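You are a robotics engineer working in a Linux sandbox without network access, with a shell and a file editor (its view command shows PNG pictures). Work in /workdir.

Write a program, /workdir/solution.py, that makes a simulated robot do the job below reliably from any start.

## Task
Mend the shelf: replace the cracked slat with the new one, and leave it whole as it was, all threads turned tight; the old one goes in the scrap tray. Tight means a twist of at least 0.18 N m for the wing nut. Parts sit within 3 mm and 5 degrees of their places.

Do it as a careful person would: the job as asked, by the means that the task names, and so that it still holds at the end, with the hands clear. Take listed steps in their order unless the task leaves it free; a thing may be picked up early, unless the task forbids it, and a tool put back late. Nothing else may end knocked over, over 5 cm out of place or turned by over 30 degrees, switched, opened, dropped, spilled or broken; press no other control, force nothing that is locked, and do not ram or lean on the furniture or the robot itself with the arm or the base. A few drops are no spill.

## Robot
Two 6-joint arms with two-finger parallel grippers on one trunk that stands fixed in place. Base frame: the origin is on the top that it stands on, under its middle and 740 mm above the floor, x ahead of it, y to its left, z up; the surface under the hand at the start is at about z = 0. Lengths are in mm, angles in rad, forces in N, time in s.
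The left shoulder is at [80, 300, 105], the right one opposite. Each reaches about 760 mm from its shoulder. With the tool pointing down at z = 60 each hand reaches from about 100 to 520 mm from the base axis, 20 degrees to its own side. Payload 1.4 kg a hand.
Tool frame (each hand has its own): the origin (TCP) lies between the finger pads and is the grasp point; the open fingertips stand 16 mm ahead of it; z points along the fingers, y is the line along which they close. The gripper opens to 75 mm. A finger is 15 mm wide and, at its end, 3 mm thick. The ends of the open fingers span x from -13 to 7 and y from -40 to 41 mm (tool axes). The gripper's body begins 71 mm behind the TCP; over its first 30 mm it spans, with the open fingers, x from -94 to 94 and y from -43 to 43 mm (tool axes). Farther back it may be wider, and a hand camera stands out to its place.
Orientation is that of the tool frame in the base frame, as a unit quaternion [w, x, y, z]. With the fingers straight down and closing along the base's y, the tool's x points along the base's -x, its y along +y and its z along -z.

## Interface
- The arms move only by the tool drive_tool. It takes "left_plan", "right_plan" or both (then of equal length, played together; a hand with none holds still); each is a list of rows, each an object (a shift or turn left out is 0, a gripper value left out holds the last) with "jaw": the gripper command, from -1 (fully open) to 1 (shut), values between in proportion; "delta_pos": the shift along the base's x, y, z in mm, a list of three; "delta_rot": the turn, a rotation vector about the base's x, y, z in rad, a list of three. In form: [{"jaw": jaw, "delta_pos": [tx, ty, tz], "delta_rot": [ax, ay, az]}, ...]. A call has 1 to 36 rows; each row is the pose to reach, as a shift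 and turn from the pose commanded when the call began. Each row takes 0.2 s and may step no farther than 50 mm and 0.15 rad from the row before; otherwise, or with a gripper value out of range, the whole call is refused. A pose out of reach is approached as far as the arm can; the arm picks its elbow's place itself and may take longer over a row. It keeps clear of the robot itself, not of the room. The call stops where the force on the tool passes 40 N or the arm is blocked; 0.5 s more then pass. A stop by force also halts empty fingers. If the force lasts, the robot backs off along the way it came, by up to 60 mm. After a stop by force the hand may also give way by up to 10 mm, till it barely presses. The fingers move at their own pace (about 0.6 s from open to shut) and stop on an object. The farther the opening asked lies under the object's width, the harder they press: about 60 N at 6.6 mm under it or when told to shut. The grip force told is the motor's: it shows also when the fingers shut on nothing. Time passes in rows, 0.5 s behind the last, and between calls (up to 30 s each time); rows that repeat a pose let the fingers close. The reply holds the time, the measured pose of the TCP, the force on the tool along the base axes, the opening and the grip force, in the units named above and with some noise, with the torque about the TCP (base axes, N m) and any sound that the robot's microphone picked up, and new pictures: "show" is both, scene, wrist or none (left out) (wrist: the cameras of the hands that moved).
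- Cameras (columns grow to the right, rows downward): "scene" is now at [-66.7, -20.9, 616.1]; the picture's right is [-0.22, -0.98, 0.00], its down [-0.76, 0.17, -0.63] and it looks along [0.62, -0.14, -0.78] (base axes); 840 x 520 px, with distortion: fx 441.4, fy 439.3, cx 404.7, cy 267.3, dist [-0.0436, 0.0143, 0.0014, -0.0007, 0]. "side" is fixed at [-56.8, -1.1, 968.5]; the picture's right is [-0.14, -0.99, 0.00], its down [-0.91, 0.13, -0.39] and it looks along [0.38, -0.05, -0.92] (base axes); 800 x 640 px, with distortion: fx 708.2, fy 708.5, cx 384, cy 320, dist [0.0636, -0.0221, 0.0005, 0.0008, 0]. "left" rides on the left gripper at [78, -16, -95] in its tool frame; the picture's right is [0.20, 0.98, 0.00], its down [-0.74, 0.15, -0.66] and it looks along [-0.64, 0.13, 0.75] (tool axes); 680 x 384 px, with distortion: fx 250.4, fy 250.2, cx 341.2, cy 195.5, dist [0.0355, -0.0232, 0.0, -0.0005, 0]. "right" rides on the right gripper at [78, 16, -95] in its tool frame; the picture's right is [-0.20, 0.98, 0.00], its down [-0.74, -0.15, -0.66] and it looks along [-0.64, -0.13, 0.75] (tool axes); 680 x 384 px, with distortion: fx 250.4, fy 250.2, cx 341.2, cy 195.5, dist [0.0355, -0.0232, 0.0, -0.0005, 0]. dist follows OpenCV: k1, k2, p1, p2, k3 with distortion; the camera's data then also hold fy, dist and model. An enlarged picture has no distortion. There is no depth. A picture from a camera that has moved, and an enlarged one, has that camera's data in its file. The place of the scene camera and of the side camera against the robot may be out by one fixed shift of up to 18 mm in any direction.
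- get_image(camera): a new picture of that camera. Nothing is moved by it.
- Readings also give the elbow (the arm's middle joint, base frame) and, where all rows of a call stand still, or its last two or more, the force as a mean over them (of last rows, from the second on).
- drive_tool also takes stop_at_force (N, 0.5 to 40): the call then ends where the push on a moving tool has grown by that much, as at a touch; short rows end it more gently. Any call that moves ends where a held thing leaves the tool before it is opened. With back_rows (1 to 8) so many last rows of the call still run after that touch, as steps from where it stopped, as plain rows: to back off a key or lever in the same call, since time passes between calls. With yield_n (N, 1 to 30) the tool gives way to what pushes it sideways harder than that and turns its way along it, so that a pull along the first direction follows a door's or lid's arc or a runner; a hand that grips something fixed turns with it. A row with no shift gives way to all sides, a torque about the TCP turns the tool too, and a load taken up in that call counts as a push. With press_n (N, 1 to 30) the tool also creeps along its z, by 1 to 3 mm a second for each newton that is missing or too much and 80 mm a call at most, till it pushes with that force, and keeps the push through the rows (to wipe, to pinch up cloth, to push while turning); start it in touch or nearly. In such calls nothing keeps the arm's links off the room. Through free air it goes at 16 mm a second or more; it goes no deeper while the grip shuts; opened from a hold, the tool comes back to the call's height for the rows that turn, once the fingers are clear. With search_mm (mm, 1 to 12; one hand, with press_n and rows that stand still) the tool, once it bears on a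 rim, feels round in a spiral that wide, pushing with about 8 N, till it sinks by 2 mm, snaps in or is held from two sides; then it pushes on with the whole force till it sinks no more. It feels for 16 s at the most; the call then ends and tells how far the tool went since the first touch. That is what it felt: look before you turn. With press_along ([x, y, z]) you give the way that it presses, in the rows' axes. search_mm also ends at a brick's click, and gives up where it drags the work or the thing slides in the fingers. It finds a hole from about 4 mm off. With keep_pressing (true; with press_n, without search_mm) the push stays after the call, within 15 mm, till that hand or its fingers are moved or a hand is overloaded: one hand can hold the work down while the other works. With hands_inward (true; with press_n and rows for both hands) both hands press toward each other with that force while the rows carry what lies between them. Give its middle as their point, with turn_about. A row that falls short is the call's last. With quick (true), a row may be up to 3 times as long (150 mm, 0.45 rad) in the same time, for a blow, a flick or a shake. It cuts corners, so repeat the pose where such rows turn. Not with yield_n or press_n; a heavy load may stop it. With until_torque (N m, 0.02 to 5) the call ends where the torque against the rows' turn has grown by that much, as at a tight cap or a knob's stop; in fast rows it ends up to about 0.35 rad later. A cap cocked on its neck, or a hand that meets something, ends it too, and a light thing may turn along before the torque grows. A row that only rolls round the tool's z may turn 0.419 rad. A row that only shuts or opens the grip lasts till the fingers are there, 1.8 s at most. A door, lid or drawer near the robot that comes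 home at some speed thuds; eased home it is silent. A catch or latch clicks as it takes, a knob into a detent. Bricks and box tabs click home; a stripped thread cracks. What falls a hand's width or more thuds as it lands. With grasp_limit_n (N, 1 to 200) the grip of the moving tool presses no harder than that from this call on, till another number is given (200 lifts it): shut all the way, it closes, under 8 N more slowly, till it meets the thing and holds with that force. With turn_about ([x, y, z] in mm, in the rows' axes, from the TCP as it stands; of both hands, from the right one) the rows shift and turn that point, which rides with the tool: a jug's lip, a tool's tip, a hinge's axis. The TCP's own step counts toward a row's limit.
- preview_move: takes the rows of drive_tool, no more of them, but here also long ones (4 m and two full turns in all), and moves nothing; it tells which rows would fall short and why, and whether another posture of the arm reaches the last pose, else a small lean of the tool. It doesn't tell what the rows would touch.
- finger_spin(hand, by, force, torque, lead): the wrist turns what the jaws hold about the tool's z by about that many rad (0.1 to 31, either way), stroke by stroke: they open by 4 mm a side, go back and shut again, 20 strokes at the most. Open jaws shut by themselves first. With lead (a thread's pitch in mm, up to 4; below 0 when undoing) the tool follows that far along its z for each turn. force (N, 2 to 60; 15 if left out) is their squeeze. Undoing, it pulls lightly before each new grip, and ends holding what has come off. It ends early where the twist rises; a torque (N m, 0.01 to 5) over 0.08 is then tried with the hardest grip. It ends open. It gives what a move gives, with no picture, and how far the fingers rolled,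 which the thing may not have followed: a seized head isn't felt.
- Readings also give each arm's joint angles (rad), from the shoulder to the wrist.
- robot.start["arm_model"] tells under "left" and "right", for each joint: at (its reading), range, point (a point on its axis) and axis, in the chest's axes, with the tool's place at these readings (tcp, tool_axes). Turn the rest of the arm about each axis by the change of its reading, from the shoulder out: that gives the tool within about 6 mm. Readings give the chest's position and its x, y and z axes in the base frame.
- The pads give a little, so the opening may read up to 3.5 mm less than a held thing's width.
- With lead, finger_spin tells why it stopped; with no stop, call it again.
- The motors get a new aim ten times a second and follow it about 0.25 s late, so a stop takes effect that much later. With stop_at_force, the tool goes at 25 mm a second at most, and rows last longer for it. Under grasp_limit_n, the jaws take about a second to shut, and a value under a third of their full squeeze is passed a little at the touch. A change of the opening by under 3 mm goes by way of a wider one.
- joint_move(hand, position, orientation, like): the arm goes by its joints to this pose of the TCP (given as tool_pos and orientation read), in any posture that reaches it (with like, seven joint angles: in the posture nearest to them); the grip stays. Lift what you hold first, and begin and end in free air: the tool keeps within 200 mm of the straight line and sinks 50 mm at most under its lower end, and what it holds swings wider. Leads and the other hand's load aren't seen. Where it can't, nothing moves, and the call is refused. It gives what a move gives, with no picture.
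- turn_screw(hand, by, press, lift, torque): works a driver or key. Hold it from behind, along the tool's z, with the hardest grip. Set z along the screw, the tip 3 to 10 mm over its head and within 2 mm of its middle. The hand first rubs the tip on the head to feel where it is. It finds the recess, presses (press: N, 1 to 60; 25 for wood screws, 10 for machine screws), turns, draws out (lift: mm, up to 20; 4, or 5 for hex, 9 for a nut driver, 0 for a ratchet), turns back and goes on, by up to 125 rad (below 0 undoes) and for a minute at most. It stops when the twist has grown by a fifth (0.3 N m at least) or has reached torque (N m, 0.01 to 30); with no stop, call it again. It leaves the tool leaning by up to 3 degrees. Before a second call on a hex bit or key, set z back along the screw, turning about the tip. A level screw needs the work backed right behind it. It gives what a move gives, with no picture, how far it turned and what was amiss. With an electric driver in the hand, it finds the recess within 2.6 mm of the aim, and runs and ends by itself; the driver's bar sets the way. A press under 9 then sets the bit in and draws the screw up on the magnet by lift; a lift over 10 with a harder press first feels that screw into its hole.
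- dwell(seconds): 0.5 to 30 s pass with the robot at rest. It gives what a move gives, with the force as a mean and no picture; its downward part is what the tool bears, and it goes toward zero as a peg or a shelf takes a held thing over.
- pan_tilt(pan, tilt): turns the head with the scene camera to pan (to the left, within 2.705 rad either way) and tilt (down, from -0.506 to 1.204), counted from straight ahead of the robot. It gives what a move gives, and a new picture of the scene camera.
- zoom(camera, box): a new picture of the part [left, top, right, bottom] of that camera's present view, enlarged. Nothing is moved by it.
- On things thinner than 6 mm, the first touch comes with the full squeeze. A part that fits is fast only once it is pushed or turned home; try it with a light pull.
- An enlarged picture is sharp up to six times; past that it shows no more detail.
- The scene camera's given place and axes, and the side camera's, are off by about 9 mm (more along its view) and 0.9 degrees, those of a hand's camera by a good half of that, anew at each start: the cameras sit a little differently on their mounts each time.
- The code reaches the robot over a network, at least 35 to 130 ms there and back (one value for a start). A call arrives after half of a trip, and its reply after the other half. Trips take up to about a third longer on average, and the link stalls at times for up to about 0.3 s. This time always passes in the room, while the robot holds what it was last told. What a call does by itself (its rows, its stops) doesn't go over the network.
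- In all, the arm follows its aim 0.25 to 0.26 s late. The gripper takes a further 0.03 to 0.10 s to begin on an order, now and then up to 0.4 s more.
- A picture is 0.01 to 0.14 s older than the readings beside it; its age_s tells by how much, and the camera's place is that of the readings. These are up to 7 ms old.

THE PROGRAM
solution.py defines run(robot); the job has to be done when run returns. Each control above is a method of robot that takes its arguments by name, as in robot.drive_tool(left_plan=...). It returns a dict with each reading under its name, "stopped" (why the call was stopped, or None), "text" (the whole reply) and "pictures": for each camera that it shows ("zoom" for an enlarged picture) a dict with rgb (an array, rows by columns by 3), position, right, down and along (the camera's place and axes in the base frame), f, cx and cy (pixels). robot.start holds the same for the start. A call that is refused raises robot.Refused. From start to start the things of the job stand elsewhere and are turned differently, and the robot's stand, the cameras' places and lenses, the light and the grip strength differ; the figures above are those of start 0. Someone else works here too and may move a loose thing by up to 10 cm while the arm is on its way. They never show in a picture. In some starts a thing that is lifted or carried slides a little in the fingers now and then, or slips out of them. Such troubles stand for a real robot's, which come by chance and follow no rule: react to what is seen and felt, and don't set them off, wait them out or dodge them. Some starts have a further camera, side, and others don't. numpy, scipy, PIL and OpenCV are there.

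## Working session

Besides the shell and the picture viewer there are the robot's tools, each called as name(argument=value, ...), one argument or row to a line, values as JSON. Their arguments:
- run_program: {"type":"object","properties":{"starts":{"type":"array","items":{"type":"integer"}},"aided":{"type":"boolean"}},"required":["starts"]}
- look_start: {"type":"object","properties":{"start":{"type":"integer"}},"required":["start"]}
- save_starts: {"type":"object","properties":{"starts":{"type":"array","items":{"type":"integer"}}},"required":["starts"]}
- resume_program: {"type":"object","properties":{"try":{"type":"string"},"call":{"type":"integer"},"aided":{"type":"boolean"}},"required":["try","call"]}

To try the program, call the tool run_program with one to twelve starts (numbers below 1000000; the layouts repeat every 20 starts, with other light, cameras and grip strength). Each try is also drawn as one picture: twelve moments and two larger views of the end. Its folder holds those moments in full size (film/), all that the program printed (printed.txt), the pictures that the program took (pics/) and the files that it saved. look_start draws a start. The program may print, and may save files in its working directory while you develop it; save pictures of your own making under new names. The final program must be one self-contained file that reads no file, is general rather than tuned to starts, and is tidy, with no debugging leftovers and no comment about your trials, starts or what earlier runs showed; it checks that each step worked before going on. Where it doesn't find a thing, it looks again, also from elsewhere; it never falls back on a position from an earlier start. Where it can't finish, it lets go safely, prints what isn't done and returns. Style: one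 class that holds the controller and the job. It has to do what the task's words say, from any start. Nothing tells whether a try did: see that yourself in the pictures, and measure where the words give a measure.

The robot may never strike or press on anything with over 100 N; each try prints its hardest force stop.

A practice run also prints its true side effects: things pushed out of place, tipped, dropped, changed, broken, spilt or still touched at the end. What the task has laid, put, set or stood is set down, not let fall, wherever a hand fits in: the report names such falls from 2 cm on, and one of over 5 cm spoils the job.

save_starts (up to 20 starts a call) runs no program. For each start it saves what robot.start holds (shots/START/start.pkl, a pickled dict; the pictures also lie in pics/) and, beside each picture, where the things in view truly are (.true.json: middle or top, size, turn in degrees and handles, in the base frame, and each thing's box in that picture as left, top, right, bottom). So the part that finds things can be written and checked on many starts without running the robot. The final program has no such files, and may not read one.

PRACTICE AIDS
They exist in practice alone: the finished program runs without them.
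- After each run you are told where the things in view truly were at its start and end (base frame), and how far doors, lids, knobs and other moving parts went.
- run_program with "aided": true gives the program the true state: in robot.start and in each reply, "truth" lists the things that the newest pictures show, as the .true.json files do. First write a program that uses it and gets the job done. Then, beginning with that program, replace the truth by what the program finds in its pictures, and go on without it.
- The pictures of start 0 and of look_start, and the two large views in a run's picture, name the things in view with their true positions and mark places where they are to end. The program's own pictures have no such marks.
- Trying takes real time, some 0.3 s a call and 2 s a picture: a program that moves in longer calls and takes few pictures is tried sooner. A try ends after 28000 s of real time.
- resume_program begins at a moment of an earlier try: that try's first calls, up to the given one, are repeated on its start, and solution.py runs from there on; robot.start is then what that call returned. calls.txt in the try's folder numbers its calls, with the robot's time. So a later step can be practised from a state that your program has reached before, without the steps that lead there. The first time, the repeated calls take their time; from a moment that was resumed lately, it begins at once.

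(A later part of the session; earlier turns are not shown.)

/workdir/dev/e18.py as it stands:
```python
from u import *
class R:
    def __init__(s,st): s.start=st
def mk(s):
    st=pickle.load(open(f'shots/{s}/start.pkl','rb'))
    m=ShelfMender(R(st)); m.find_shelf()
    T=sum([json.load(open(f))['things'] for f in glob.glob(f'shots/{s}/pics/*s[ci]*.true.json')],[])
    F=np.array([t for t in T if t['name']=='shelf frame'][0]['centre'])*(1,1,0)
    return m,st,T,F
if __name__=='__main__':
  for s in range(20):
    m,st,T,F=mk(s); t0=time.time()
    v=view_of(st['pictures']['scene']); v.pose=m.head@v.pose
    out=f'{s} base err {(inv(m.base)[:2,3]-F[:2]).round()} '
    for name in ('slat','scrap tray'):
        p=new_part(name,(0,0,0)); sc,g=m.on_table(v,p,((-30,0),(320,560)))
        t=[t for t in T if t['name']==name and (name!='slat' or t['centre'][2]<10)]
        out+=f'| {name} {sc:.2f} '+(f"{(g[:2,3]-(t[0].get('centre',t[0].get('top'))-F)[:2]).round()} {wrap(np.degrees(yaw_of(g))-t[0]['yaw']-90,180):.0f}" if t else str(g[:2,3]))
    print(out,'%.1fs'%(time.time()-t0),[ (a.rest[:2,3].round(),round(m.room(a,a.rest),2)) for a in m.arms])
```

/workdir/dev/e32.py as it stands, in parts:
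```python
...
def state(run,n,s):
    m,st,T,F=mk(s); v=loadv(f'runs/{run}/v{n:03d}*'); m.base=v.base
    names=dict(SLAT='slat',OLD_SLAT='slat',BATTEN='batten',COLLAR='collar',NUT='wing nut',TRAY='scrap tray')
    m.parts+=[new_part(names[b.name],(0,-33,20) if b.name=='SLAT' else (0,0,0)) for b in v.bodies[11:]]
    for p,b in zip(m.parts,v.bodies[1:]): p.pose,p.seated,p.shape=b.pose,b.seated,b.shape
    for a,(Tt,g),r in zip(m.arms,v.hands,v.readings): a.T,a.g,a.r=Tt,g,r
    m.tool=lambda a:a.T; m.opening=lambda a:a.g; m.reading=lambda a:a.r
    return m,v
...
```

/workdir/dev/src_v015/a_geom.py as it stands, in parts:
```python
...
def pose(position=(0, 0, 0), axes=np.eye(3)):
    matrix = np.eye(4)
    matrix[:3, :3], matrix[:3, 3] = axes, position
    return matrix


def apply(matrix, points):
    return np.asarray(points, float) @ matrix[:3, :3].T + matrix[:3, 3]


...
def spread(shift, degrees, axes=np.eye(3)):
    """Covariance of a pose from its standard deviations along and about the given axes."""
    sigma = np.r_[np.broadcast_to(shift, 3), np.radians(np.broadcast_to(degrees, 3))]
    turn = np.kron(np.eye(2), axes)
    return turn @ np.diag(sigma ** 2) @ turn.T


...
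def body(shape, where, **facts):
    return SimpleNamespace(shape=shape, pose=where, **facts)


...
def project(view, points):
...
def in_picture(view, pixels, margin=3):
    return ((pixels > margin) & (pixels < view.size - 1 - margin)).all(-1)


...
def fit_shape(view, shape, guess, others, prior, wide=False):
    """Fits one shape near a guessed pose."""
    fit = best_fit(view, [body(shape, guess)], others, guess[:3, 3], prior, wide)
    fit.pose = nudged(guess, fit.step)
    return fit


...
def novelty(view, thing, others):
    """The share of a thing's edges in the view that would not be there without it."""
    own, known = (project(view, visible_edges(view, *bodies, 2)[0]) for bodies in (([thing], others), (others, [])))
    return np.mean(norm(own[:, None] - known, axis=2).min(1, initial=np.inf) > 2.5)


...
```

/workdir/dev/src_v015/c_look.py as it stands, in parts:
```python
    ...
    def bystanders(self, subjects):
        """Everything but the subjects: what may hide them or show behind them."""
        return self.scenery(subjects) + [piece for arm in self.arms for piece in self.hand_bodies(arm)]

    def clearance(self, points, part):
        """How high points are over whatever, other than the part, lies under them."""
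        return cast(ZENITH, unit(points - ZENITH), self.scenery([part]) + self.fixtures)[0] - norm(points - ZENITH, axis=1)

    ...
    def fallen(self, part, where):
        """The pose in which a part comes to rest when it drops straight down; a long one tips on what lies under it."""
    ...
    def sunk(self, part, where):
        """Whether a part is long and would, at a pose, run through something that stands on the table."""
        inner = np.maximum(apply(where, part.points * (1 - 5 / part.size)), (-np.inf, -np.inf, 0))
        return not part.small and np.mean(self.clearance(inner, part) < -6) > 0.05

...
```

run_program(
  starts=[66,67,70,73,75,77,80,81,83,84,92,99],
  aided=true,
)

```text
start 66: the program ran to its end; ended at 2138 s after 803 calls; force stops 0; side effects: none; picture: runs/015_start66/film.png
truly, at the start (base frame, mm): slat middle [278.0, 52.0, 26.0], turned -90.0 degrees; slat middle [278.0, -14.0, 26.0], turned -90.0 degrees; slat middle [251.0, -335.0, 6.0], turned -54.0 degrees; slat middle [278.0, -146.0, 26.0], turned -90.0 degrees; holding batten middle [184.0, -47.0, 39.0], turned -90.0 degrees; spacer collar middle [184.0, -47.0, 50.0], turned -90.0 degrees; holding batten middle [372.0, -47.0, 39.0], turned -90.0 degrees; spacer collar middle [372.0, -47.0, 50.0], turned -90.0 degrees; wing nut middle [184.0, -47.0, 64.0], turned -90.0 degrees; wing nut middle [372.0, -47.0, 64.0], turned -90.0 degrees; cracked slat middle [278.0, -80.0, 26.0], turned -90.0 degrees; scrap top [283.0, 333.0, 4.0], turned -90.0 degrees; scrap tray middle [283.0, 333.0, 18.0], turned -90.0 degrees; leaflet middle [520.0, -128.0, 133.0], turned -95.0 degrees; shelf frame middle [278.0, -47.0, 32.0], turned -90.0 degrees
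truly, at the end (base frame, mm): slat middle [279.0, 53.0, 26.0], turned -90.0 degrees; slat middle [278.0, -13.0, 26.0], turned -90.0 degrees; slat middle [278.0, -79.0, 26.0], turned -90.0 degrees; slat middle [277.0, -145.0, 26.0], turned -90.0 degrees; holding batten middle [184.0, -46.0, 39.0], turned -90.0 degrees; spacer collar middle [184.0, -46.0, 50.0], turned -89.0 degrees; holding batten middle [372.0, -47.0, 39.0], turned -90.0 degrees; spacer collar middle [371.0, -46.0, 50.0], turned -91.0 degrees; wing nut middle [184.0, -46.0, 64.0], turned -12.0 degrees; wing nut middle [372.0, -47.0, 64.0], turned 6.0 degrees; cracked slat middle [294.0, 331.0, 10.0], turned -90.0 degrees; scrap top [283.0, 333.0, 4.0], turned -90.0 degrees; scrap tray middle [283.0, 333.0, 18.0], turned -90.0 degrees; leaflet middle [520.0, -128.0, 133.0], turned -95.0 degrees; shelf frame middle [278.0, -47.0, 32.0], turned -90.0 degrees
Looking again: the batten slipped out of the fingers.
The shelf is mended.

start 67: the program ran to its end; ended at 2199 s after 885 calls; force stops 0; side effects: none; picture: runs/015_start67/film.png
truly, at the start (base frame, mm): slat middle [378.0, 52.0, 26.0], turned -90.0 degrees; slat middle [378.0, -14.0, 26.0], turned -90.0 degrees; slat middle [430.0, -363.0, 6.0], turned 1.0 degrees; slat middle [378.0, -146.0, 26.0], turned -90.0 degrees; holding batten middle [284.0, -47.0, 39.0], turned -90.0 degrees; spacer collar middle [284.0, -47.0, 50.0], turned -90.0 degrees; holding batten middle [472.0, -47.0, 39.0], turned -90.0 degrees; spacer collar middle [472.0, -47.0, 50.0], turned -90.0 degrees; wing nut middle [284.0, -47.0, 64.0], turned -90.0 degrees; wing nut middle [472.0, -47.0, 64.0], turned -90.0 degrees;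 cracked slat middle [378.0, -80.0, 26.0], turned -90.0 degrees; scrap top [383.0, 333.0, 4.0], turned -90.0 degrees; scrap tray middle [383.0, 333.0, 18.0], turned -90.0 degrees; shelf frame middle [378.0, -47.0, 32.0], turned -90.0 degrees; leaflet middle [631.0, -44.0, 133.0], turned -88.0 degrees
truly, at the end (base frame, mm): slat middle [378.0, 53.0, 26.0], turned -90.0 degrees; slat middle [378.0, -13.0, 26.0], turned -90.0 degrees; slat middle [378.0, -79.0, 26.0], turned 90.0 degrees; slat middle [377.0, -145.0, 26.0], turned -90.0 degrees; holding batten middle [283.0, -46.0, 39.0], turned -90.0 degrees; spacer collar middle [283.0, -47.0, 50.0], turned -90.0 degrees; holding batten middle [472.0, -45.0, 39.0], turned -90.0 degrees; spacer collar middle [470.0, -46.0, 50.0], turned -111.0 degrees; wing nut middle [283.0, -46.0, 64.0], turned 4.0 degrees; wing nut middle [471.0, -46.0, 64.0], turned -152.0 degrees; cracked slat middle [381.0, 332.0, 10.0], turned -90.0 degrees; scrap top [383.0, 333.0, 4.0], turned -90.0 degrees; scrap tray middle [383.0, 333.0, 18.0], turned -90.0 degrees; shelf frame middle [377.0, -46.0, 32.0], turned -90.0 degrees
The shelf is mended.

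start 70: the program ran to its end; ended at 2032 s after 786 calls; force stops 0; side effects: none; picture: runs/015_start70/film.png
truly, at the start (base frame, mm): slat middle [278.0, 52.0, 26.0], turned -90.0 degrees; slat middle [278.0, -14.0, 26.0], turned -90.0 degrees; slat middle [411.0, -307.0, 6.0], turned 93.0 degrees; slat middle [278.0, -146.0, 26.0], turned -90.0 degrees; holding batten middle [184.0, -47.0, 39.0], turned -90.0 degrees; spacer collar middle [184.0, -47.0, 50.0], turned -90.0 degrees; holding batten middle [372.0, -47.0, 39.0], turned -90.0 degrees; spacer collar middle [372.0, -47.0, 50.0], turned -90.0 degrees; wing nut middle [184.0, -47.0, 64.0], turned -90.0 degrees; wing nut middle [372.0, -47.0, 64.0], turned -90.0 degrees; cracked slat middle [278.0, -80.0, 26.0], turned -90.0 degrees; scrap top [283.0, 333.0, 4.0], turned -90.0 degrees; scrap tray middle [283.0, 333.0, 18.0], turned -90.0 degrees; shelf frame middle [278.0, -47.0, 32.0], turned -90.0 degrees; leaflet middle [534.0, -16.0, 133.0], turned -87.0 degrees
truly, at the end (base frame, mm): slat middle [278.0, 52.0, 26.0], turned -90.0 degrees; slat middle [278.0, -14.0, 26.0], turned -90.0 degrees; slat middle [277.0, -79.0, 26.0], turned 90.0 degrees; slat middle [277.0, -146.0, 26.0], turned -90.0 degrees; holding batten middle [184.0, -47.0, 39.0], turned -90.0 degrees; spacer collar middle [182.0, -46.0, 50.0], turned -89.0 degrees; holding batten middle [372.0, -47.0, 39.0], turned -90.0 degrees; spacer collar middle [371.0, -46.0, 50.0], turned -90.0 degrees; wing nut middle [183.0, -47.0, 64.0], turned 7.0 degrees; wing nut middle [371.0, -47.0, 64.0], turned 8.0 degrees; cracked slat middle [279.0, 330.0, 10.0], turned -90.0 degrees; scrap top [283.0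, 333.0, 4.0], turned -90.0 degrees; scrap tray middle [283.0, 333.0, 18.0], turned -90.0 degrees; leaflet middle [534.0, -16.0, 133.0], turned -87.0 degrees; shelf frame middle [277.0, -47.0, 32.0], turned -90.0 degrees
The shelf is mended.

start 73: the program ran to its end; ended at 1270 s after 448 calls; force stops 0; side effects: none; picture: runs/015_start73/film.png
truly, at the start (base frame, mm): slat middle [378.0, 52.0, 26.0], turned -90.0 degrees; slat middle [378.0, -14.0, 26.0], turned -90.0 degrees; slat middle [260.0, -314.0, 6.0], turned 104.0 degrees; slat middle [378.0, -146.0, 26.0], turned -90.0 degrees; holding batten middle [284.0, -47.0, 39.0], turned -90.0 degrees; spacer collar middle [284.0, -47.0, 50.0], turned -90.0 degrees; holding batten middle [472.0, -47.0, 39.0], turned -90.0 degrees; spacer collar middle [472.0, -47.0, 50.0], turned -90.0 degrees; wing nut middle [284.0, -47.0, 64.0], turned -90.0 degrees; wing nut middle [472.0, -47.0, 64.0], turned -90.0 degrees; cracked slat middle [378.0, -80.0, 26.0], turned -90.0 degrees; scrap top [383.0, 333.0, 4.0], turned -90.0 degrees; scrap tray middle [383.0, 333.0, 18.0], turned -90.0 degrees; shelf frame middle [378.0, -47.0, 32.0], turned -90.0 degrees; leaflet middle [629.0, -65.0, 133.0], turned -90.0 degrees
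truly, at the end (base frame, mm): slat middle [378.0, 52.0, 26.0], turned -90.0 degrees; slat middle [378.0, -14.0, 26.0], turned -90.0 degrees; slat middle [260.0, -314.0, 6.0], turned 104.0 degrees; slat middle [379.0, -146.0, 26.0], turned -90.0 degrees; holding batten middle [284.0, -47.0, 39.0], turned -90.0 degrees; spacer collar middle [267.0, 201.0, 4.0], turned -90.0 degrees; holding batten middle [472.0, -47.0, 39.0], turned -90.0 degrees; spacer collar middle [342.0, 201.0, 4.0], turned -89.0 degrees; wing nut middle [415.0, -294.0, 11.0], turned -88.0 degrees; wing nut middle [266.0, -398.0, 11.0], turned -90.0 degrees; cracked slat middle [379.0, -80.0, 26.0], turned -90.0 degrees; scrap top [383.0, 333.0, 4.0], turned -90.0 degrees; scrap tray middle [383.0, 333.0, 18.0], turned -90.0 degrees; shelf frame middle [378.0, -47.0, 32.0], turned -90.0 degrees
Looking again: the batten slipped out of the fingers.
Stopped: the batten is not to be found.  Not done: taking off the wing nuts, collars and battens; laying the cracked slat in the scrap tray; picking up what fell into the frame; putting in the new slat; putting back the battens and collars; tightening the wing nuts; taking the hands clear.

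start 75: the program ran to its end; ended at 1989 s after 769 calls; force stops 0; side effects: none; picture: runs/015_start75/film.png
truly, at the start (base frame, mm): slat middle [278.0, 52.0, 26.0], turned -90.0 degrees; slat middle [278.0, -14.0, 26.0], turned -90.0 degrees; slat middle [223.0, -317.0, 6.0], turned -114.0 degrees; slat middle [278.0, -146.0, 26.0], turned -90.0 degrees; holding batten middle [184.0, -47.0, 39.0], turned -90.0 degrees; spacer collar middle [184.0, -47.0, 50.0], turned -90.0 degrees; holding batten middle [372.0, -47.0, 39.0], turned -90.0 degrees; spacer collar middle [372.0, -47.0, 50.0], turned -90.0 degrees; wing nut middle [184.0, -47.0, 64.0], turned -90.0 degrees; wing nut middle [372.0, -47.0, 64.0], turned -90.0 degrees; cracked slat middle [278.0, -80.0, 26.0], turned -90.0 degrees; scrap top [283.0, 333.0, 4.0], turned -90.0 degrees; scrap tray middle [283.0, 333.0, 18.0], turned -90.0 degrees; leaflet middle [537.0, -37.0, 133.0], turned -86.0 degrees; shelf frame middle [278.0, -47.0, 32.0], turned -90.0 degrees
truly, at the end (base frame, mm): slat middle [277.0, 52.0, 26.0], turned -90.0 degrees; slat middle [277.0, -14.0, 26.0], turned -90.0 degrees; slat middle [277.0, -80.0, 26.0], turned -90.0 degrees; slat middle [277.0, -146.0, 26.0], turned -90.0 degrees; holding batten middle [184.0, -46.0, 39.0], turned -90.0 degrees; spacer collar middle [184.0, -47.0, 50.0], turned -91.0 degrees; holding batten middle [371.0, -46.0, 39.0], turned -90.0 degrees; spacer collar middle [371.0, -46.0, 50.0], turned -90.0 degrees; wing nut middle [183.0, -47.0, 64.0], turned 12.0 degrees; wing nut middle [371.0, -47.0, 64.0], turned -12.0 degrees; cracked slat middle [278.0, 334.0, 10.0], turned -90.0 degrees; scrap top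 [283.0, 333.0, 4.0], turned -90.0 degrees; scrap tray middle [283.0, 333.0, 18.0], turned -90.0 degrees; shelf frame middle [277.0, -47.0, 32.0], turned -90.0 degrees; leaflet middle [537.0, -37.0, 133.0], turned -86.0 degrees
The shelf is mended.

start 77: the program ran to its end; ended at 2181 s after 867 calls; force stops 0; side effects: none; picture: runs/015_start77/film.png
truly, at the start (base frame, mm): slat middle [378.0, 52.0, 26.0], turned -90.0 degrees; slat middle [378.0, -14.0, 26.0], turned -90.0 degrees; slat middle [374.0, -403.0, 6.0], turned 141.0 degrees; slat middle [378.0, -146.0, 26.0], turned -90.0 degrees; holding batten middle [284.0, -47.0, 39.0], turned -90.0 degrees; spacer collar middle [284.0, -47.0, 50.0], turned -90.0 degrees; holding batten middle [472.0, -47.0, 39.0], turned -90.0 degrees; spacer collar middle [472.0, -47.0, 50.0], turned -90.0 degrees; wing nut middle [284.0, -47.0, 64.0], turned -90.0 degrees; wing nut middle [472.0, -47.0, 64.0], turned -90.0 degrees; cracked slat middle [378.0, -80.0, 26.0], turned -90.0 degrees; scrap top [383.0, 333.0, 4.0], turned -90.0 degrees; scrap tray middle [383.0, 333.0, 18.0], turned -90.0 degrees; shelf frame middle [378.0, -47.0, 32.0], turned -90.0 degrees; leaflet middle [636.0, -80.0, 133.0], turned -94.0 degrees
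truly, at the end (base frame, mm): slat middle [377.0, 52.0, 26.0], turned -90.0 degrees; slat middle [377.0, -14.0, 26.0], turned -90.0 degrees; slat middle [377.0, -79.0, 26.0], turned 90.0 degrees; slat middle [377.0, -145.0, 26.0], turned -90.0 degrees; holding batten middle [283.0, -46.0, 39.0], turned -90.0 degrees; spacer collar middle [283.0, -46.0, 50.0], turned -92.0 degrees; holding batten middle [471.0, -46.0, 39.0], turned -90.0 degrees; spacer collar middle [471.0, -46.0, 50.0], turned -89.0 degrees; wing nut middle [283.0, -46.0, 64.0], turned 13.0 degrees; wing nut middle [471.0, -46.0, 64.0], turned -153.0 degrees; cracked slat middle [377.0, 333.0, 10.0], turned -90.0 degrees; scrap top [383.0, 333.0, 4.0], turned -90.0 degrees; scrap tray middle [383.0, 333.0, 18.0], turned -90.0 degrees; shelf frame middle [377.0, -46.0, 32.0], turned -90.0 degrees
The shelf is mended.

start 80: the program ran to its end; ended at 1870 s after 693 calls; force stops 0; side effects: none; picture: runs/015_start80/film.png
truly, at the start (base frame, mm): slat middle [328.0, 2.0, 26.0], turned -90.0 degrees; slat middle [328.0, -64.0, 26.0], turned -90.0 degrees; slat middle [286.0, -353.0, 6.0], turned 105.0 degrees; slat middle [328.0, -196.0, 26.0], turned -90.0 degrees; holding batten middle [234.0, -97.0, 39.0], turned -90.0 degrees; spacer collar middle [234.0, -97.0, 50.0], turned -90.0 degrees; holding batten middle [422.0, -97.0, 39.0], turned -90.0 degrees; spacer collar middle [422.0, -97.0, 50.0], turned -90.0 degrees; wing nut middle [234.0, -97.0, 64.0], turned -90.0 degrees; wing nut middle [422.0, -97.0, 64.0], turned -90.0 degrees; cracked slat middle [328.0, -130.0, 26.0], turned -90.0 degrees; scrap top [333.0, 283.0, 4.0], turned -90.0 degrees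; scrap tray middle [333.0, 283.0, 18.0], turned -90.0 degrees; shelf frame middle [328.0, -97.0, 32.0], turned -90.0 degrees; leaflet middle [585.0, -69.0, 133.0], turned -92.0 degrees
truly, at the end (base frame, mm): slat middle [327.0, 3.0, 26.0], turned -90.0 degrees; slat middle [327.0, -63.0, 26.0], turned -90.0 degrees; slat middle [327.0, -130.0, 26.0], turned 90.0 degrees; slat middle [327.0, -195.0, 26.0], turned -90.0 degrees; holding batten middle [234.0, -96.0, 39.0], turned -90.0 degrees; spacer collar middle [234.0, -97.0, 50.0], turned -88.0 degrees; holding batten middle [421.0, -96.0, 39.0], turned -90.0 degrees; spacer collar middle [421.0, -96.0, 50.0], turned -90.0 degrees; wing nut middle [233.0, -96.0, 64.0], turned -84.0 degrees; wing nut middle [421.0, -96.0, 64.0], turned 13.0 degrees; cracked slat middle [339.0, 286.0, 10.0], turned -90.0 degrees; scrap top [333.0, 283.0, 4.0], turned -90.0 degrees; scrap tray middle [333.0, 283.0, 18.0], turned -90.0 degrees; shelf frame middle [327.0, -96.0, 32.0], turned -90.0 degrees; leaflet middle [585.0, -69.0, 133.0], turned -92.0 degrees
The shelf is mended.

start 81: the program ran to its end; ended at 2080 s after 814 calls; force stops 1, the hardest at 40 N; side effects: none; picture: runs/015_start81/film.png
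truly, at the start (base frame, mm): slat middle [328.0, 102.0, 26.0], turned -90.0 degrees; slat middle [328.0, 36.0, 26.0], turned -90.0 degrees; slat middle [349.0, -345.0, 6.0], turned 162.0 degrees; slat middle [328.0, -96.0, 26.0], turned -90.0 degrees; holding batten middle [234.0, 3.0, 39.0], turned -90.0 degrees; spacer collar middle [234.0, 3.0, 50.0], turned -90.0 degrees; holding batten middle [422.0, 3.0, 39.0], turned -90.0 degrees; spacer collar middle [422.0, 3.0, 50.0], turned -90.0 degrees; wing nut middle [234.0, 3.0, 64.0], turned -90.0 degrees; wing nut middle [422.0, 3.0, 64.0], turned -90.0 degrees; cracked slat middle [328.0, -30.0, 26.0], turned -90.0 degrees; scrap top [333.0, 383.0, 4.0], turned -90.0 degrees; scrap tray middle [333.0, 383.0, 18.0], turned -90.0 degrees; shelf frame middle [328.0, 3.0, 32.0], turned -90.0 degrees; leaflet middle [584.0, -6.0, 133.0], turned -90.0 degrees
truly, at the end (base frame, mm): slat middle [328.0, 101.0, 26.0], turned -90.0 degrees; slat middle [328.0, 36.0, 26.0], turned -90.0 degrees; slat middle [328.0, -30.0, 26.0], turned 90.0 degrees; slat middle [328.0, -96.0, 26.0], turned -90.0 degrees; holding batten middle [234.0, 2.0, 39.0], turned -90.0 degrees; spacer collar middle [234.0, 2.0, 50.0], turned -91.0 degrees; holding batten middle [422.0, 4.0, 39.0], turned -90.0 degrees; spacer collar middle [422.0, 4.0, 50.0], turned -96.0 degrees; wing nut middle [233.0, 2.0, 64.0], turned 139.0 degrees; wing nut middle [421.0, 3.0, 64.0], turned -173.0 degrees; cracked slat middle [325.0, 382.0, 10.0], turned -90.0 degrees; scrap top [333.0, 383.0, 4.0], turned -90.0 degrees; scrap tray middle [333.0, 383.0, 18.0], turned -90.0 degrees; shelf frame middle [327.0, 3.0, 32.0], turned -90.0 degrees
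The shelf is mended.

start 83: the program ran to its end; ended at 2152 s after 821 calls; force stops 0; side effects: none; picture: runs/015_start83/film.png
truly, at the start (base frame, mm): slat middle [378.0, 52.0, 26.0], turned -90.0 degrees; slat middle [378.0, -14.0, 26.0], turned -90.0 degrees; slat middle [384.0, -401.0, 6.0], turned 37.0 degrees; slat middle [378.0, -146.0, 26.0], turned -90.0 degrees; holding batten middle [284.0, -47.0, 39.0], turned -90.0 degrees; spacer collar middle [284.0, -47.0, 50.0], turned -90.0 degrees; holding batten middle [472.0, -47.0, 39.0], turned -90.0 degrees; spacer collar middle [472.0, -47.0, 50.0], turned -90.0 degrees; wing nut middle [284.0, -47.0, 64.0], turned -90.0 degrees; wing nut middle [472.0, -47.0, 64.0], turned -90.0 degrees; cracked slat middle [378.0, -80.0, 26.0], turned -90.0 degrees; scrap top [383.0, 333.0, 4.0], turned -90.0 degrees; scrap tray middle [383.0, 333.0, 18.0], turned -90.0 degrees; shelf frame middle [378.0, -47.0, 32.0], turned -90.0 degrees; leaflet middle [624.0, -71.0, 133.0], turned -87.0 degrees
truly, at the end (base frame, mm): slat middle [378.0, 52.0, 26.0], turned -90.0 degrees; slat middle [377.0, -13.0, 26.0], turned -90.0 degrees; slat middle [377.0, -79.0, 26.0], turned 90.0 degrees; slat middle [377.0, -145.0, 26.0], turned -90.0 degrees; holding batten middle [284.0, -46.0, 39.0], turned -90.0 degrees; spacer collar middle [284.0, -47.0, 50.0], turned -90.0 degrees; holding batten middle [471.0, -47.0, 39.0], turned -90.0 degrees; spacer collar middle [471.0, -46.0, 50.0], turned -89.0 degrees; wing nut middle [283.0, -46.0, 64.0], turned -129.0 degrees; wing nut middle [471.0, -47.0, 64.0], turned -143.0 degrees; cracked slat middle [378.0, 335.0, 10.0], turned -89.0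 degrees; scrap top [383.0, 335.0, 4.0], turned -90.0 degrees; scrap tray middle [383.0, 335.0, 18.0], turned -90.0 degrees; shelf frame middle [377.0, -46.0, 32.0], turned -90.0 degrees
Looking again: the collar sticks.
The shelf is mended.

start 84: the program ran to its end; ended at 1783 s after 669 calls; force stops 0; side effects: none; picture: runs/015_start84/film.png
truly, at the start (base frame, mm): slat middle [378.0, 252.0, 26.0], turned -90.0 degrees; slat middle [378.0, 186.0, 26.0], turned -90.0 degrees; slat middle [182.0, -104.0, 6.0], turned -126.0 degrees; slat middle [378.0, 54.0, 26.0], turned -90.0 degrees; holding batten middle [284.0, 153.0, 39.0], turned -90.0 degrees; spacer collar middle [284.0, 153.0, 50.0], turned -90.0 degrees; holding batten middle [472.0, 153.0, 39.0], turned -90.0 degrees; spacer collar middle [472.0, 153.0, 50.0], turned -90.0 degrees; wing nut middle [284.0, 153.0, 64.0], turned -90.0 degrees; wing nut middle [472.0, 153.0, 64.0], turned -90.0 degrees; cracked slat middle [378.0, 120.0, 26.0], turned -90.0 degrees; scrap top [383.0, 533.0, 4.0], turned -90.0 degrees; shelf frame middle [378.0, 153.0, 32.0], turned -90.0 degrees; leaflet middle [624.0, 176.0, 133.0], turned -84.0 degrees; scrap tray middle [383.0, 533.0, 18.0], turned -90.0 degrees
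truly, at the end (base frame, mm): slat middle [379.0, 252.0, 26.0], turned -90.0 degrees; slat middle [379.0, 186.0, 26.0], turned -90.0 degrees; slat middle [378.0, 120.0, 26.0], turned -90.0 degrees; slat middle [378.0, 54.0, 26.0], turned -90.0 degrees; holding batten middle [285.0, 153.0, 39.0], turned -90.0 degrees; spacer collar middle [285.0, 153.0, 50.0], turned -91.0 degrees; holding batten middle [473.0, 153.0, 39.0], turned -90.0 degrees; spacer collar middle [472.0, 153.0, 50.0], turned -90.0 degrees; wing nut middle [285.0, 154.0, 64.0], turned -169.0 degrees; wing nut middle [473.0, 154.0, 64.0], turned 165.0 degrees; cracked slat middle [379.0, 532.0, 10.0], turned -90.0 degrees; scrap top [383.0, 533.0, 4.0], turned -90.0 degrees; scrap tray middle [383.0, 533.0, 18.0], turned -90.0 degrees; shelf frame middle [379.0, 154.0, 32.0], turned -90.0 degrees
The shelf is mended.

start 92: the program ran to its end; ended at 2179 s after 883 calls; force stops 0; side effects: none; picture: runs/015_start92/film.png
truly, at the start (base frame, mm): slat middle [378.0, 52.0, 26.0], turned -90.0 degrees; slat middle [378.0, -14.0, 26.0], turned -90.0 degrees; slat middle [229.0, -392.0, 6.0], turned -172.0 degrees; slat middle [378.0, -146.0, 26.0], turned -90.0 degrees; holding batten middle [284.0, -47.0, 39.0], turned -90.0 degrees; spacer collar middle [284.0, -47.0, 50.0], turned -90.0 degrees; holding batten middle [472.0, -47.0, 39.0], turned -90.0 degrees; spacer collar middle [472.0, -47.0, 50.0], turned -90.0 degrees; wing nut middle [284.0, -47.0, 64.0], turned -90.0 degrees; wing nut middle [472.0, -47.0, 64.0], turned -90.0 degrees; cracked slat middle [378.0, -80.0, 26.0], turned -90.0 degrees; scrap top [383.0, 333.0, 4.0], turned -90.0 degrees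; scrap tray middle [383.0, 333.0, 18.0], turned -90.0 degrees; shelf frame middle [378.0, -47.0, 32.0], turned -90.0 degrees; leaflet middle [634.0, -15.0, 133.0], turned -94.0 degrees
truly, at the end (base frame, mm): slat middle [378.0, 52.0, 26.0], turned -90.0 degrees; slat middle [378.0, -14.0, 26.0], turned -90.0 degrees; slat middle [377.0, -79.0, 26.0], turned -90.0 degrees; slat middle [377.0, -145.0, 26.0], turned -90.0 degrees; holding batten middle [283.0, -47.0, 39.0], turned -90.0 degrees; spacer collar middle [283.0, -48.0, 50.0], turned -90.0 degrees; holding batten middle [471.0, -47.0, 39.0], turned -90.0 degrees; spacer collar middle [471.0, -46.0, 50.0], turned -90.0 degrees; wing nut middle [283.0, -47.0, 64.0], turned 87.0 degrees; wing nut middle [471.0, -47.0, 64.0], turned -152.0 degrees; cracked slat middle [377.0, 333.0, 10.0], turned -90.0 degrees; scrap top [383.0, 333.0, 4.0], turned -90.0 degrees; scrap tray middle [383.0, 333.0, 18.0], turned -90.0 degrees; shelf frame middle [377.0, -47.0, 32.0], turned -90.0 degrees
The shelf is mended.

start 99: the program ran to its end; ended at 2232 s after 878 calls; force stops 0; side effects: none; picture: runs/015_start99/film.png
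truly, at the start (base frame, mm): slat middle [378.0, 2.0, 26.0], turned -90.0 degrees; slat middle [378.0, -64.0, 26.0], turned -90.0 degrees; slat middle [465.0, -400.0, 6.0], turned 90.0 degrees; slat middle [378.0, -196.0, 26.0], turned -90.0 degrees; holding batten middle [284.0, -97.0, 39.0], turned -90.0 degrees; spacer collar middle [284.0, -97.0, 50.0], turned -90.0 degrees; holding batten middle [472.0, -97.0, 39.0], turned -90.0 degrees; spacer collar middle [472.0, -97.0, 50.0], turned -90.0 degrees; wing nut middle [284.0, -97.0, 64.0], turned -90.0 degrees; wing nut middle [472.0, -97.0, 64.0], turned -90.0 degrees; cracked slat middle [378.0, -130.0, 26.0], turned -90.0 degrees; scrap top [383.0, 283.0, 4.0], turned -90.0 degrees; scrap tray middle [383.0, 283.0, 18.0], turned -90.0 degrees; shelf frame middle [378.0, -97.0, 32.0], turned -90.0 degrees; leaflet middle [643.0, -77.0, 133.0], turned -92.0 degrees
truly, at the end (base frame, mm): slat middle [378.0, 3.0, 26.0], turned -90.0 degrees; slat middle [378.0, -63.0, 26.0], turned -90.0 degrees; slat middle [377.0, -129.0, 26.0], turned 90.0 degrees; slat middle [377.0, -195.0, 26.0], turned -90.0 degrees; holding batten middle [284.0, -97.0, 39.0], turned -90.0 degrees; spacer collar middle [284.0, -96.0, 50.0], turned -92.0 degrees; holding batten middle [471.0, -96.0, 39.0], turned -90.0 degrees; spacer collar middle [471.0, -96.0, 50.0], turned -90.0 degrees; wing nut middle [283.0, -96.0, 64.0], turned -121.0 degrees; wing nut middle [471.0, -97.0, 64.0], turned -151.0 degrees; cracked slat middle [386.0, 290.0, 10.0], turned -90.0 degrees; scrap top [383.0, 284.0, 4.0], turned -90.0 degrees; scrap tray middle [383.0, 284.0, 18.0], turned -90.0 degrees; shelf frame middle [377.0, -96.0, 32.0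], turned -90.0 degrees
Looking again: the cracked slat slipped out of the fingers.
Looking again: the batten slipped out of the fingers.
The shelf is mended.
```

```bash
cd /workdir; grep -n "slipped" runs/015_start73/log.txt; n=$(grep "slipped" runs/015_start73/log.txt | head -1 | cut -d' ' -f1); dev/L 015_start73 $((n-12)) $((n+40)) | cut -c1-200 | head -70
```

```text
318:343 877s    !! SETBACK in hoist the batten slipped out of the fingers (gap 0.0)
334 854s     fit v102 collar True 0.90/46 [-35.9 249.2 -0.3 y0.2 t1.2] true [-36. 248.   0.] y1 t0
334 854s == checkpoint 8
334 854s  > set_aside batten
334 854s   > pick batten
336 862s     fit v103 batten True 0.87/135 [-93.8 -0.3 32.1 y0.1 t0.1] true [-93.  -1.  32.] y0 t0
337 865s    < reach None [-0.   0.2  1.6  0.1  0.  -0.2]
338 869s    < ease None [-0.3 -0.6  0.4 -0.3  0.   0.2] gap 42.6 F [ 1.1 -0.7  1.7] Tz 0.04
339 869s     fit v104 batten True 0.76/131 0.78/131 [-93.8 -0.5 32.3 y0.0 t0.1] true [-93.  -1.  32.] y0 t0
340 871s    < grasp None [-93.8 -0.5 32.3 y0.0 t0.1] true [-93.   0.  32.] y0 t0 gap 27.6 F [-2.6  0.7 -0.2] Tz -0.01
341 874s     < ease None [-0.3  0.4 -2.8  0.2  0.4 -0. ][-94.4 -0.0 43.4 y0.1 t0.5] true [-94.   0.  42.] y0 t1 gap 27.6 F [-2.5  1.9 -1.2] Tz -0.01
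342 874s    < lifts True [-93.9 0.3 43.5 y0.1 t0.5] true [-94.   0.  42.] y0 t1 gap 27.6 F [-2.5  1.9 -1.2] Tz -0.01
342 874s   > place left
343 874s    !! drive_tool stopped in row 7 (left hand): the held thing left the tool; the commanded pose is now the measured one []
343 877s    !! SETBACK in hoist the batten slipped out of the fingers (gap 0.0)
343 877s   > empty_hand
345 882s   > search batten
348 896s     on_table 0.33 [-53.9 0.3 0.0 y0.1 t0.0]
348 896s     choose v106 batten False 0.83/111 0.80/108 0.78/100 guess [-93.9 0.3 32.0 y0.1 t0.0] [-94.2 1.2 77.7 y0.1 t0.8] true [-94.   0.  32.] y0 t0
350 904s     on_table 0.52 [58.1 68.3 0.0 y84.1 t0.0]
350 904s     choose v107 batten False 0.62/73 0.54/5 0.32/5 guess [58.1 68.3 0.0 y84.1 t0.0] [-94.2 1.2 77.7 y0.1 t0.8] true [-94.   0.  32.] y0 t0
350 904s     choose v107 batten False 0.71/77 0.70/66 0.31/32 guess [-93.9 0.3 32.0 y0.1 t0.0] [-94.2 1.2 77.7 y0.1 t0.8] true [-94.   0.  32.] y0 t0
352 911s     on_table 0.48 [54.1 68.3 0.0 y84.1 t0.0]
352 911s     choose v108 batten False 0.78/54 0.78/52 0.76/53 guess [-93.9 0.3 32.0 y0.1 t0.0] [-94.2 1.2 77.7 y0.1 t0.8] true [-94.   0.  32.] y0 t0
355 922s     on_table 0.20 [18.0 456.0 0.0 y-83.9 t0.0]
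356 922s     on_table 0.37 [-162.0 -256.0 0.0 y-77.9 t0.0]
358 933s     look v109 r x1.0 False 0.00/0 0.00/0 [ 0.3 -0.3  0.1 -0.1 -0.1 -0. ]
358 933s     on_table 0.14 [-354.0 -224.0 0.0 y-65.9 t0.0]
358 933s     choose v109 batten False 0.24/45 0.04/8 0.03/12 guess [-162.0 -256.0 91.2 y-77.9 t39.2] [-94.2 1.2 77.7 y0.1 t0.8] true [-94.   0.  32.] y0 t0
360 940s     on_table 0.30 [-50.0 -28.0 0.0 y0.1 t0.0]
360 940s     choose v110 batten False 0.43/72 0.40/41 0.07/15 guess [-162.0 -256.0 91.2 y-77.9 t39.2] [-94.2 1.2 77.7 y0.1 t0.8] true [-94.   0.  32.] y0 t0
362 947s     on_table 0.41 [42.0 -132.0 0.0 y84.1 t0.0]
362 947s     choose v111 batten False 0.50/38 0.37/36 0.28/32 guess [-162.0 -256.0 91.2 y-77.9 t39.2] [-94.2 1.2 77.7 y0.1 t0.8] true [-94.   0.  32.] y0 t0
363 947s     on_table 0.27 [10.0 324.0 0.0 y-89.9 t0.0]
364 947s     on_table 0.69 [126.0 12.0 0.0 y0.1 t0.0]
366 959s     on_table 0.05 [54.0 -28.0 0.0 y0.1 t0.0]
366 959s     choose v112 batten False 1.00/21 1.00/28 0.53/127 guess [126.0 12.0 6.0 y0.1 t31.3] [-94.2 1.2 77.7 y0.1 t0.8] true [-94.   0.  32.] y0 t0
368 966s     on_table 0.47 [58.0 68.0 0.0 y84.1 t0.0]
368 966s     choose v113 batten False 1.00/39 1.00/39 0.28/59 guess [126.0 12.0 6.0 y0.1 t31.3] [-94.2 1.2 77.7 y0.1 t0.8] true [-94.   0.  32.] y0 t0
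370 973s     on_table 0.31 [-2.0 44.0 0.0 y-59.9 t0.0]
370 973s     choose v114 batten False 0.35/13 0.11/25 0.06/11 guess [126.0 12.0 6.0 y0.1 t31.3] [-94.2 1.2 77.7 y0.1 t0.8] true [-94.   0.  32.] y0 t0
373 985s     on_table 0.29 [-60.0 28.0 0.0 y0.1 t0.0]
373 985s     choose v115 batten False 0.41/77 0.02/3 0.01/1 guess [-160.0 0.0 -0.0 y0.0 t0.0] [-94.2 1.2 77.7 y0.1 t0.8] true [-94.   0.  32.] y0 t0
375 991s     on_table 0.34 [52.0 68.0 0.0 y84.1 t0.0]
375 991s     choose v116 batten False 0.21/12 0.19/17 0.01/2 guess [-160.0 0.0 -0.0 y0.0 t0.0] [-94.2 1.2 77.7 y0.1 t0.8] true [-94.   0.  32.] y0 t0
377 998s     on_table 0.42 [60.0 68.0 0.0 y84.1 t0.0]
377 998s     choose v117 batten False 0.16/26 0.14/35 0.00/0 guess [-160.0 0.0 -0.0 y0.0 t0.0] [-94.2 1.2 77.7 y0.1 t0.8] true [-94.   0.  32.] y0 t0
379 1007s     on_table 0.24 [38.0 4.0 0.0 y78.1 t0.0]
379 1007s     choose v118 batten False 0.77/111 0.32/30 0.28/23 guess [30.0 0.0 32.0 y0.0 t0.0] [-94.2 1.2 77.7 y0.1 t0.8] true [-94.   0.  32.] y0 t0
381 1014s     on_table 0.55 [50.0 68.0 0.0 y84.1 t0.0]
381 1014s     choose v119 batten False 0.05/1 0.08/5 guess [50.0 68.0 0.0 y84.1 t0.0] [-94.2 1.2 77.7 y0.1 t0.8] true [-94.   0.  32.] y0 t0
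381 1014s     choose v119 batten False 0.82/138 0.24/41 0.22/37 guess [30.0 0.0 32.0 y0.0 t0.0] [-94.2 1.2 77.7 y0.1 t0.8] true [-94.   0.  32.] y0 t0
383 1021s     on_table 0.57 [-22.0 76.0 0.0 y84.1 t0.0]
383 1021s     choose v120 batten False 0.40/8 0.51/11 guess [-22.0 76.0 0.0 y84.1 t0.0] [-94.2 1.2 77.7 y0.1 t0.8] true [-94.   0.  32.] y0 t0
383 1021s     choose v120 batten False 0.22/37 0.10/17 0.09/7 guess [30.0 0.0 32.0 y0.0 t0.0] [-94.2 1.2 77.7 y0.1 t0.8] true [-94.   0.  32.] y0 t0
```

```bash
cd /workdir && cat > dev/e53.py <<'EOF'
from e32 import *
def why(m,v,p,f):
    twins=[o for o in m.parts if o is not p and o.shape is p.shape]
    return dict(share=round(float(f.share),2),count=f.count,z=(f.pose[2,3].round(1),m.fallen(p,f.pose)[2,3].round(1)),sunk=m.sunk(p,f.pose),inpic=in_picture(v,project(v,apply(f.pose,p.points))).mean().round(2),nov=novelty(v,body(p.shape,f.pose),m.bystanders([p])).round(2))
if __name__=='__main__':
  for n in (106,107,108):
    m,v=state('015_start73',n,13); p=m.parts[v.tag]; oth=m.bystanders([p])
    f=fit_shape(v,p.shape,p.home,oth,spread(.5,.1)); print(n,f.pose[:3,3],why(m,v,p,f))
    inner=np.maximum(apply(f.pose,p.points*(1-5/p.size)),(-np.inf,-np.inf,0)); c=m.clearance(inner,p); print(np.mean(c<-6),len(c),inner[c<-6][:, :2].round().tolist()[::5])
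EOF
python3 dev/e53.py; for s in 66 99; do n=$(grep "batten slipped" runs/015_start$s/log.txt | head -1 | cut -d' ' -f1); dev/L 015_start$s $((n-1)) $((n+14)) | cut -c1-200 | head -20; done
```

```text
106 [-94.29  -0.08  32.13] {'share': 0.78, 'count': 100, 'z': (np.float64(32.1), np.float64(32.0)), 'sunk': np.False_, 'inpic': np.float64(1.0), 'nov': np.float64(0.33)}
0.01764705882352941 510 [[-91.0, -0.0], [-97.0, 1.0]]
107 [-94.33  -0.09  31.88] {'share': 0.62, 'count': 73, 'z': (np.float64(31.9), np.float64(32.0)), 'sunk': np.False_, 'inpic': np.float64(0.86), 'nov': np.float64(0.32)}
0.01764705882352941 510 [[-91.0, -0.0], [-97.0, 1.0]]
108 [-94.33  -0.03  32.09] {'share': 0.78, 'count': 52, 'z': (np.float64(32.1), np.float64(32.0)), 'sunk': np.False_, 'inpic': np.float64(0.78), 'nov': np.float64(0.28)}
0.01568627450980392 510 [[-91.0, -0.0], [-97.0, -1.0]]
411 1114s      fit v117 batten True 0.92/117 [-164.3 45.2 77.4 y0.1 t1.8] true [-164.   46.   71.] y0 t2
411 1114s    < hoist None [-164.3 45.2 77.4 y0.1 t1.8] true [-164.   46.   71.] y0 t2 gap 27.6 F [-0.7 -0.2 -1.8] Tz 0.02
412 1114s    !! drive_tool stopped in row 10 (right hand): the held thing left the tool; the commanded pose is now the measured one []
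412 1117s    !! SETBACK in carry the batten slipped out of the fingers (gap 0.1)
412 1117s   > empty_hand
414 1122s   > search batten
416 1130s     on_table 0.86 [-188.3 1.2 0.0 y11.9 t0.0]
416 1130s     choose v118 batten True 0.97/176 0.97/177 guess [-188.3 1.2 0.0 y11.9 t0.0] [-184.0 3.9 0.4 y9.2 t0.0] true [-183.    4.    0.] y9 t180
418 1135s     on_table 0.88 [-184.0 3.9 0.0 y5.9 t0.0]
418 1135s     choose v119 batten True 0.98/172 0.98/171 guess [-184.0 3.9 0.0 y5.9 t0.0] [-183.7 4.3 0.2 y9.1 t0.0] true [-183.    4.    0.] y9 t180
418 1135s   > pick batten
420 1144s     fit v120 batten True 0.96/102 [-183.9 5.0 0.6 y9.1 t0.0] true [-183.    4.    0.] y9 t180
421 1147s    < reach None [-0.4 -1.3 -0.6  0.1  0.1 -0. ]
422 1151s    < ease None [ 0.5  0.4  0.7  0.1  0.1 -0.1] gap 43.0 F [ 0.5 -0.9 -0.2] Tz -0.05
423 1151s     fit v121 batten True 0.99/148 [-184.1 4.3 0.9 y9.3 t0.3] true [-183.    4.    0.] y9 t180
424 1153s    < grasp None [-184.1 4.3 0.9 y9.3 t0.3] true [-182.    4.    0.] y9 t180 gap 27.0 F [-0.1  0.1  0.2] Tz 0.01
425 1156s     < ease None [ 0.3 -3.9 -3.1 -0.9  0.1  0. ][-182.9 0.2 11.2 y9.1 t1.2] true [-182.    0.    8.] y9 t179 gap 27.0 F [-0.3 -0.1 -2.5] Tz 0.04
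426 1156s    < lifts True [-183.1 -0.2 11.2 y9.2 t1.3] true [-182.    0.    8.] y9 t179 gap 27.0 F [-0.3 -0.1 -2.5] Tz 0.04
426 1156s   > place right

516 1325s    < lifts True [-241.3 98.4 10.0 y0.1 t0.8] true [-239.   99.    6.] y0 t1 gap 27.5 F [ 0.5  0.7 -2.7] Tz 0.07
516 1325s   > place right
517 1325s    !! drive_tool stopped in row 7 (right hand): the held thing left the tool; the commanded pose is now the measured one []
517 1328s    !! SETBACK in hoist the batten slipped out of the fingers (gap 0.0)
517 1328s   > empty_hand
519 1332s   > search batten
521 1339s     on_table 0.88 [-241.3 98.4 0.0 y0.1 t0.0]
521 1339s     choose v155 batten True 0.99/175 0.99/175 guess [-241.3 98.4 0.0 y0.1 t0.0] [-239.6 97.2 0.4 y-0.8 t0.1] true [-238.   97.    0.] y-1 t0
521 1339s   > pick batten
523 1348s     fit v156 batten True 0.87/144 [-240.3 97.3 0.5 y-0.9 t0.1] true [-238.   97.    0.] y-1 t0
524 1351s    < reach None [ 0.5  0.3 -0.6  0.1 -0.   0. ]
525 1355s    < ease None [ 0.4  0.2  0.8  0.3 -0.1  0. ] gap 42.4 F [ 0.4 -0.6  0.5] Tz -0.03
526 1355s     fit v157 batten True 0.86/161 [-240.4 96.7 0.9 y-1.0 t0.2] true [-238.   97.    0.] y-1 t0
527 1356s    < grasp None [-240.4 96.7 0.9 y-1.0 t0.2] true [-238.   97.    0.] y-1 t0 gap 27.4 F [-0.8 -1.5  0.4] Tz -0.01
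528 1360s     < ease None [-1.7 -3.4 -5.2 -1.   0.3  0.1][-242.4 93.0 9.7 y-0.8 t0.9] true [-240.   93.    5.] y-1 t1 gap 27.4 F [ 1.3  0.5 -1.6] Tz -0.01
529 1360s    < lifts True [-242.4 92.7 9.5 y-0.8 t0.9] true [-240.   93.    5.] y-1 t1 gap 27.4 F [ 1.3  0.5 -1.6] Tz -0.01
529 1360s   > place right
531 1363s      fit v159 batten True 0.82/112 [-242.5 89.6 78.3 y-0.7 t2.3] true [-241.   90.   71.] y-1 t2
531 1363s    < hoist None [-242.5 89.6 78.3 y-0.7 t2.3] true [-241.   90.   71.] y-1 t2 gap 27.4 F [ 0.1  0.6 -2.5] Tz 0.03
```

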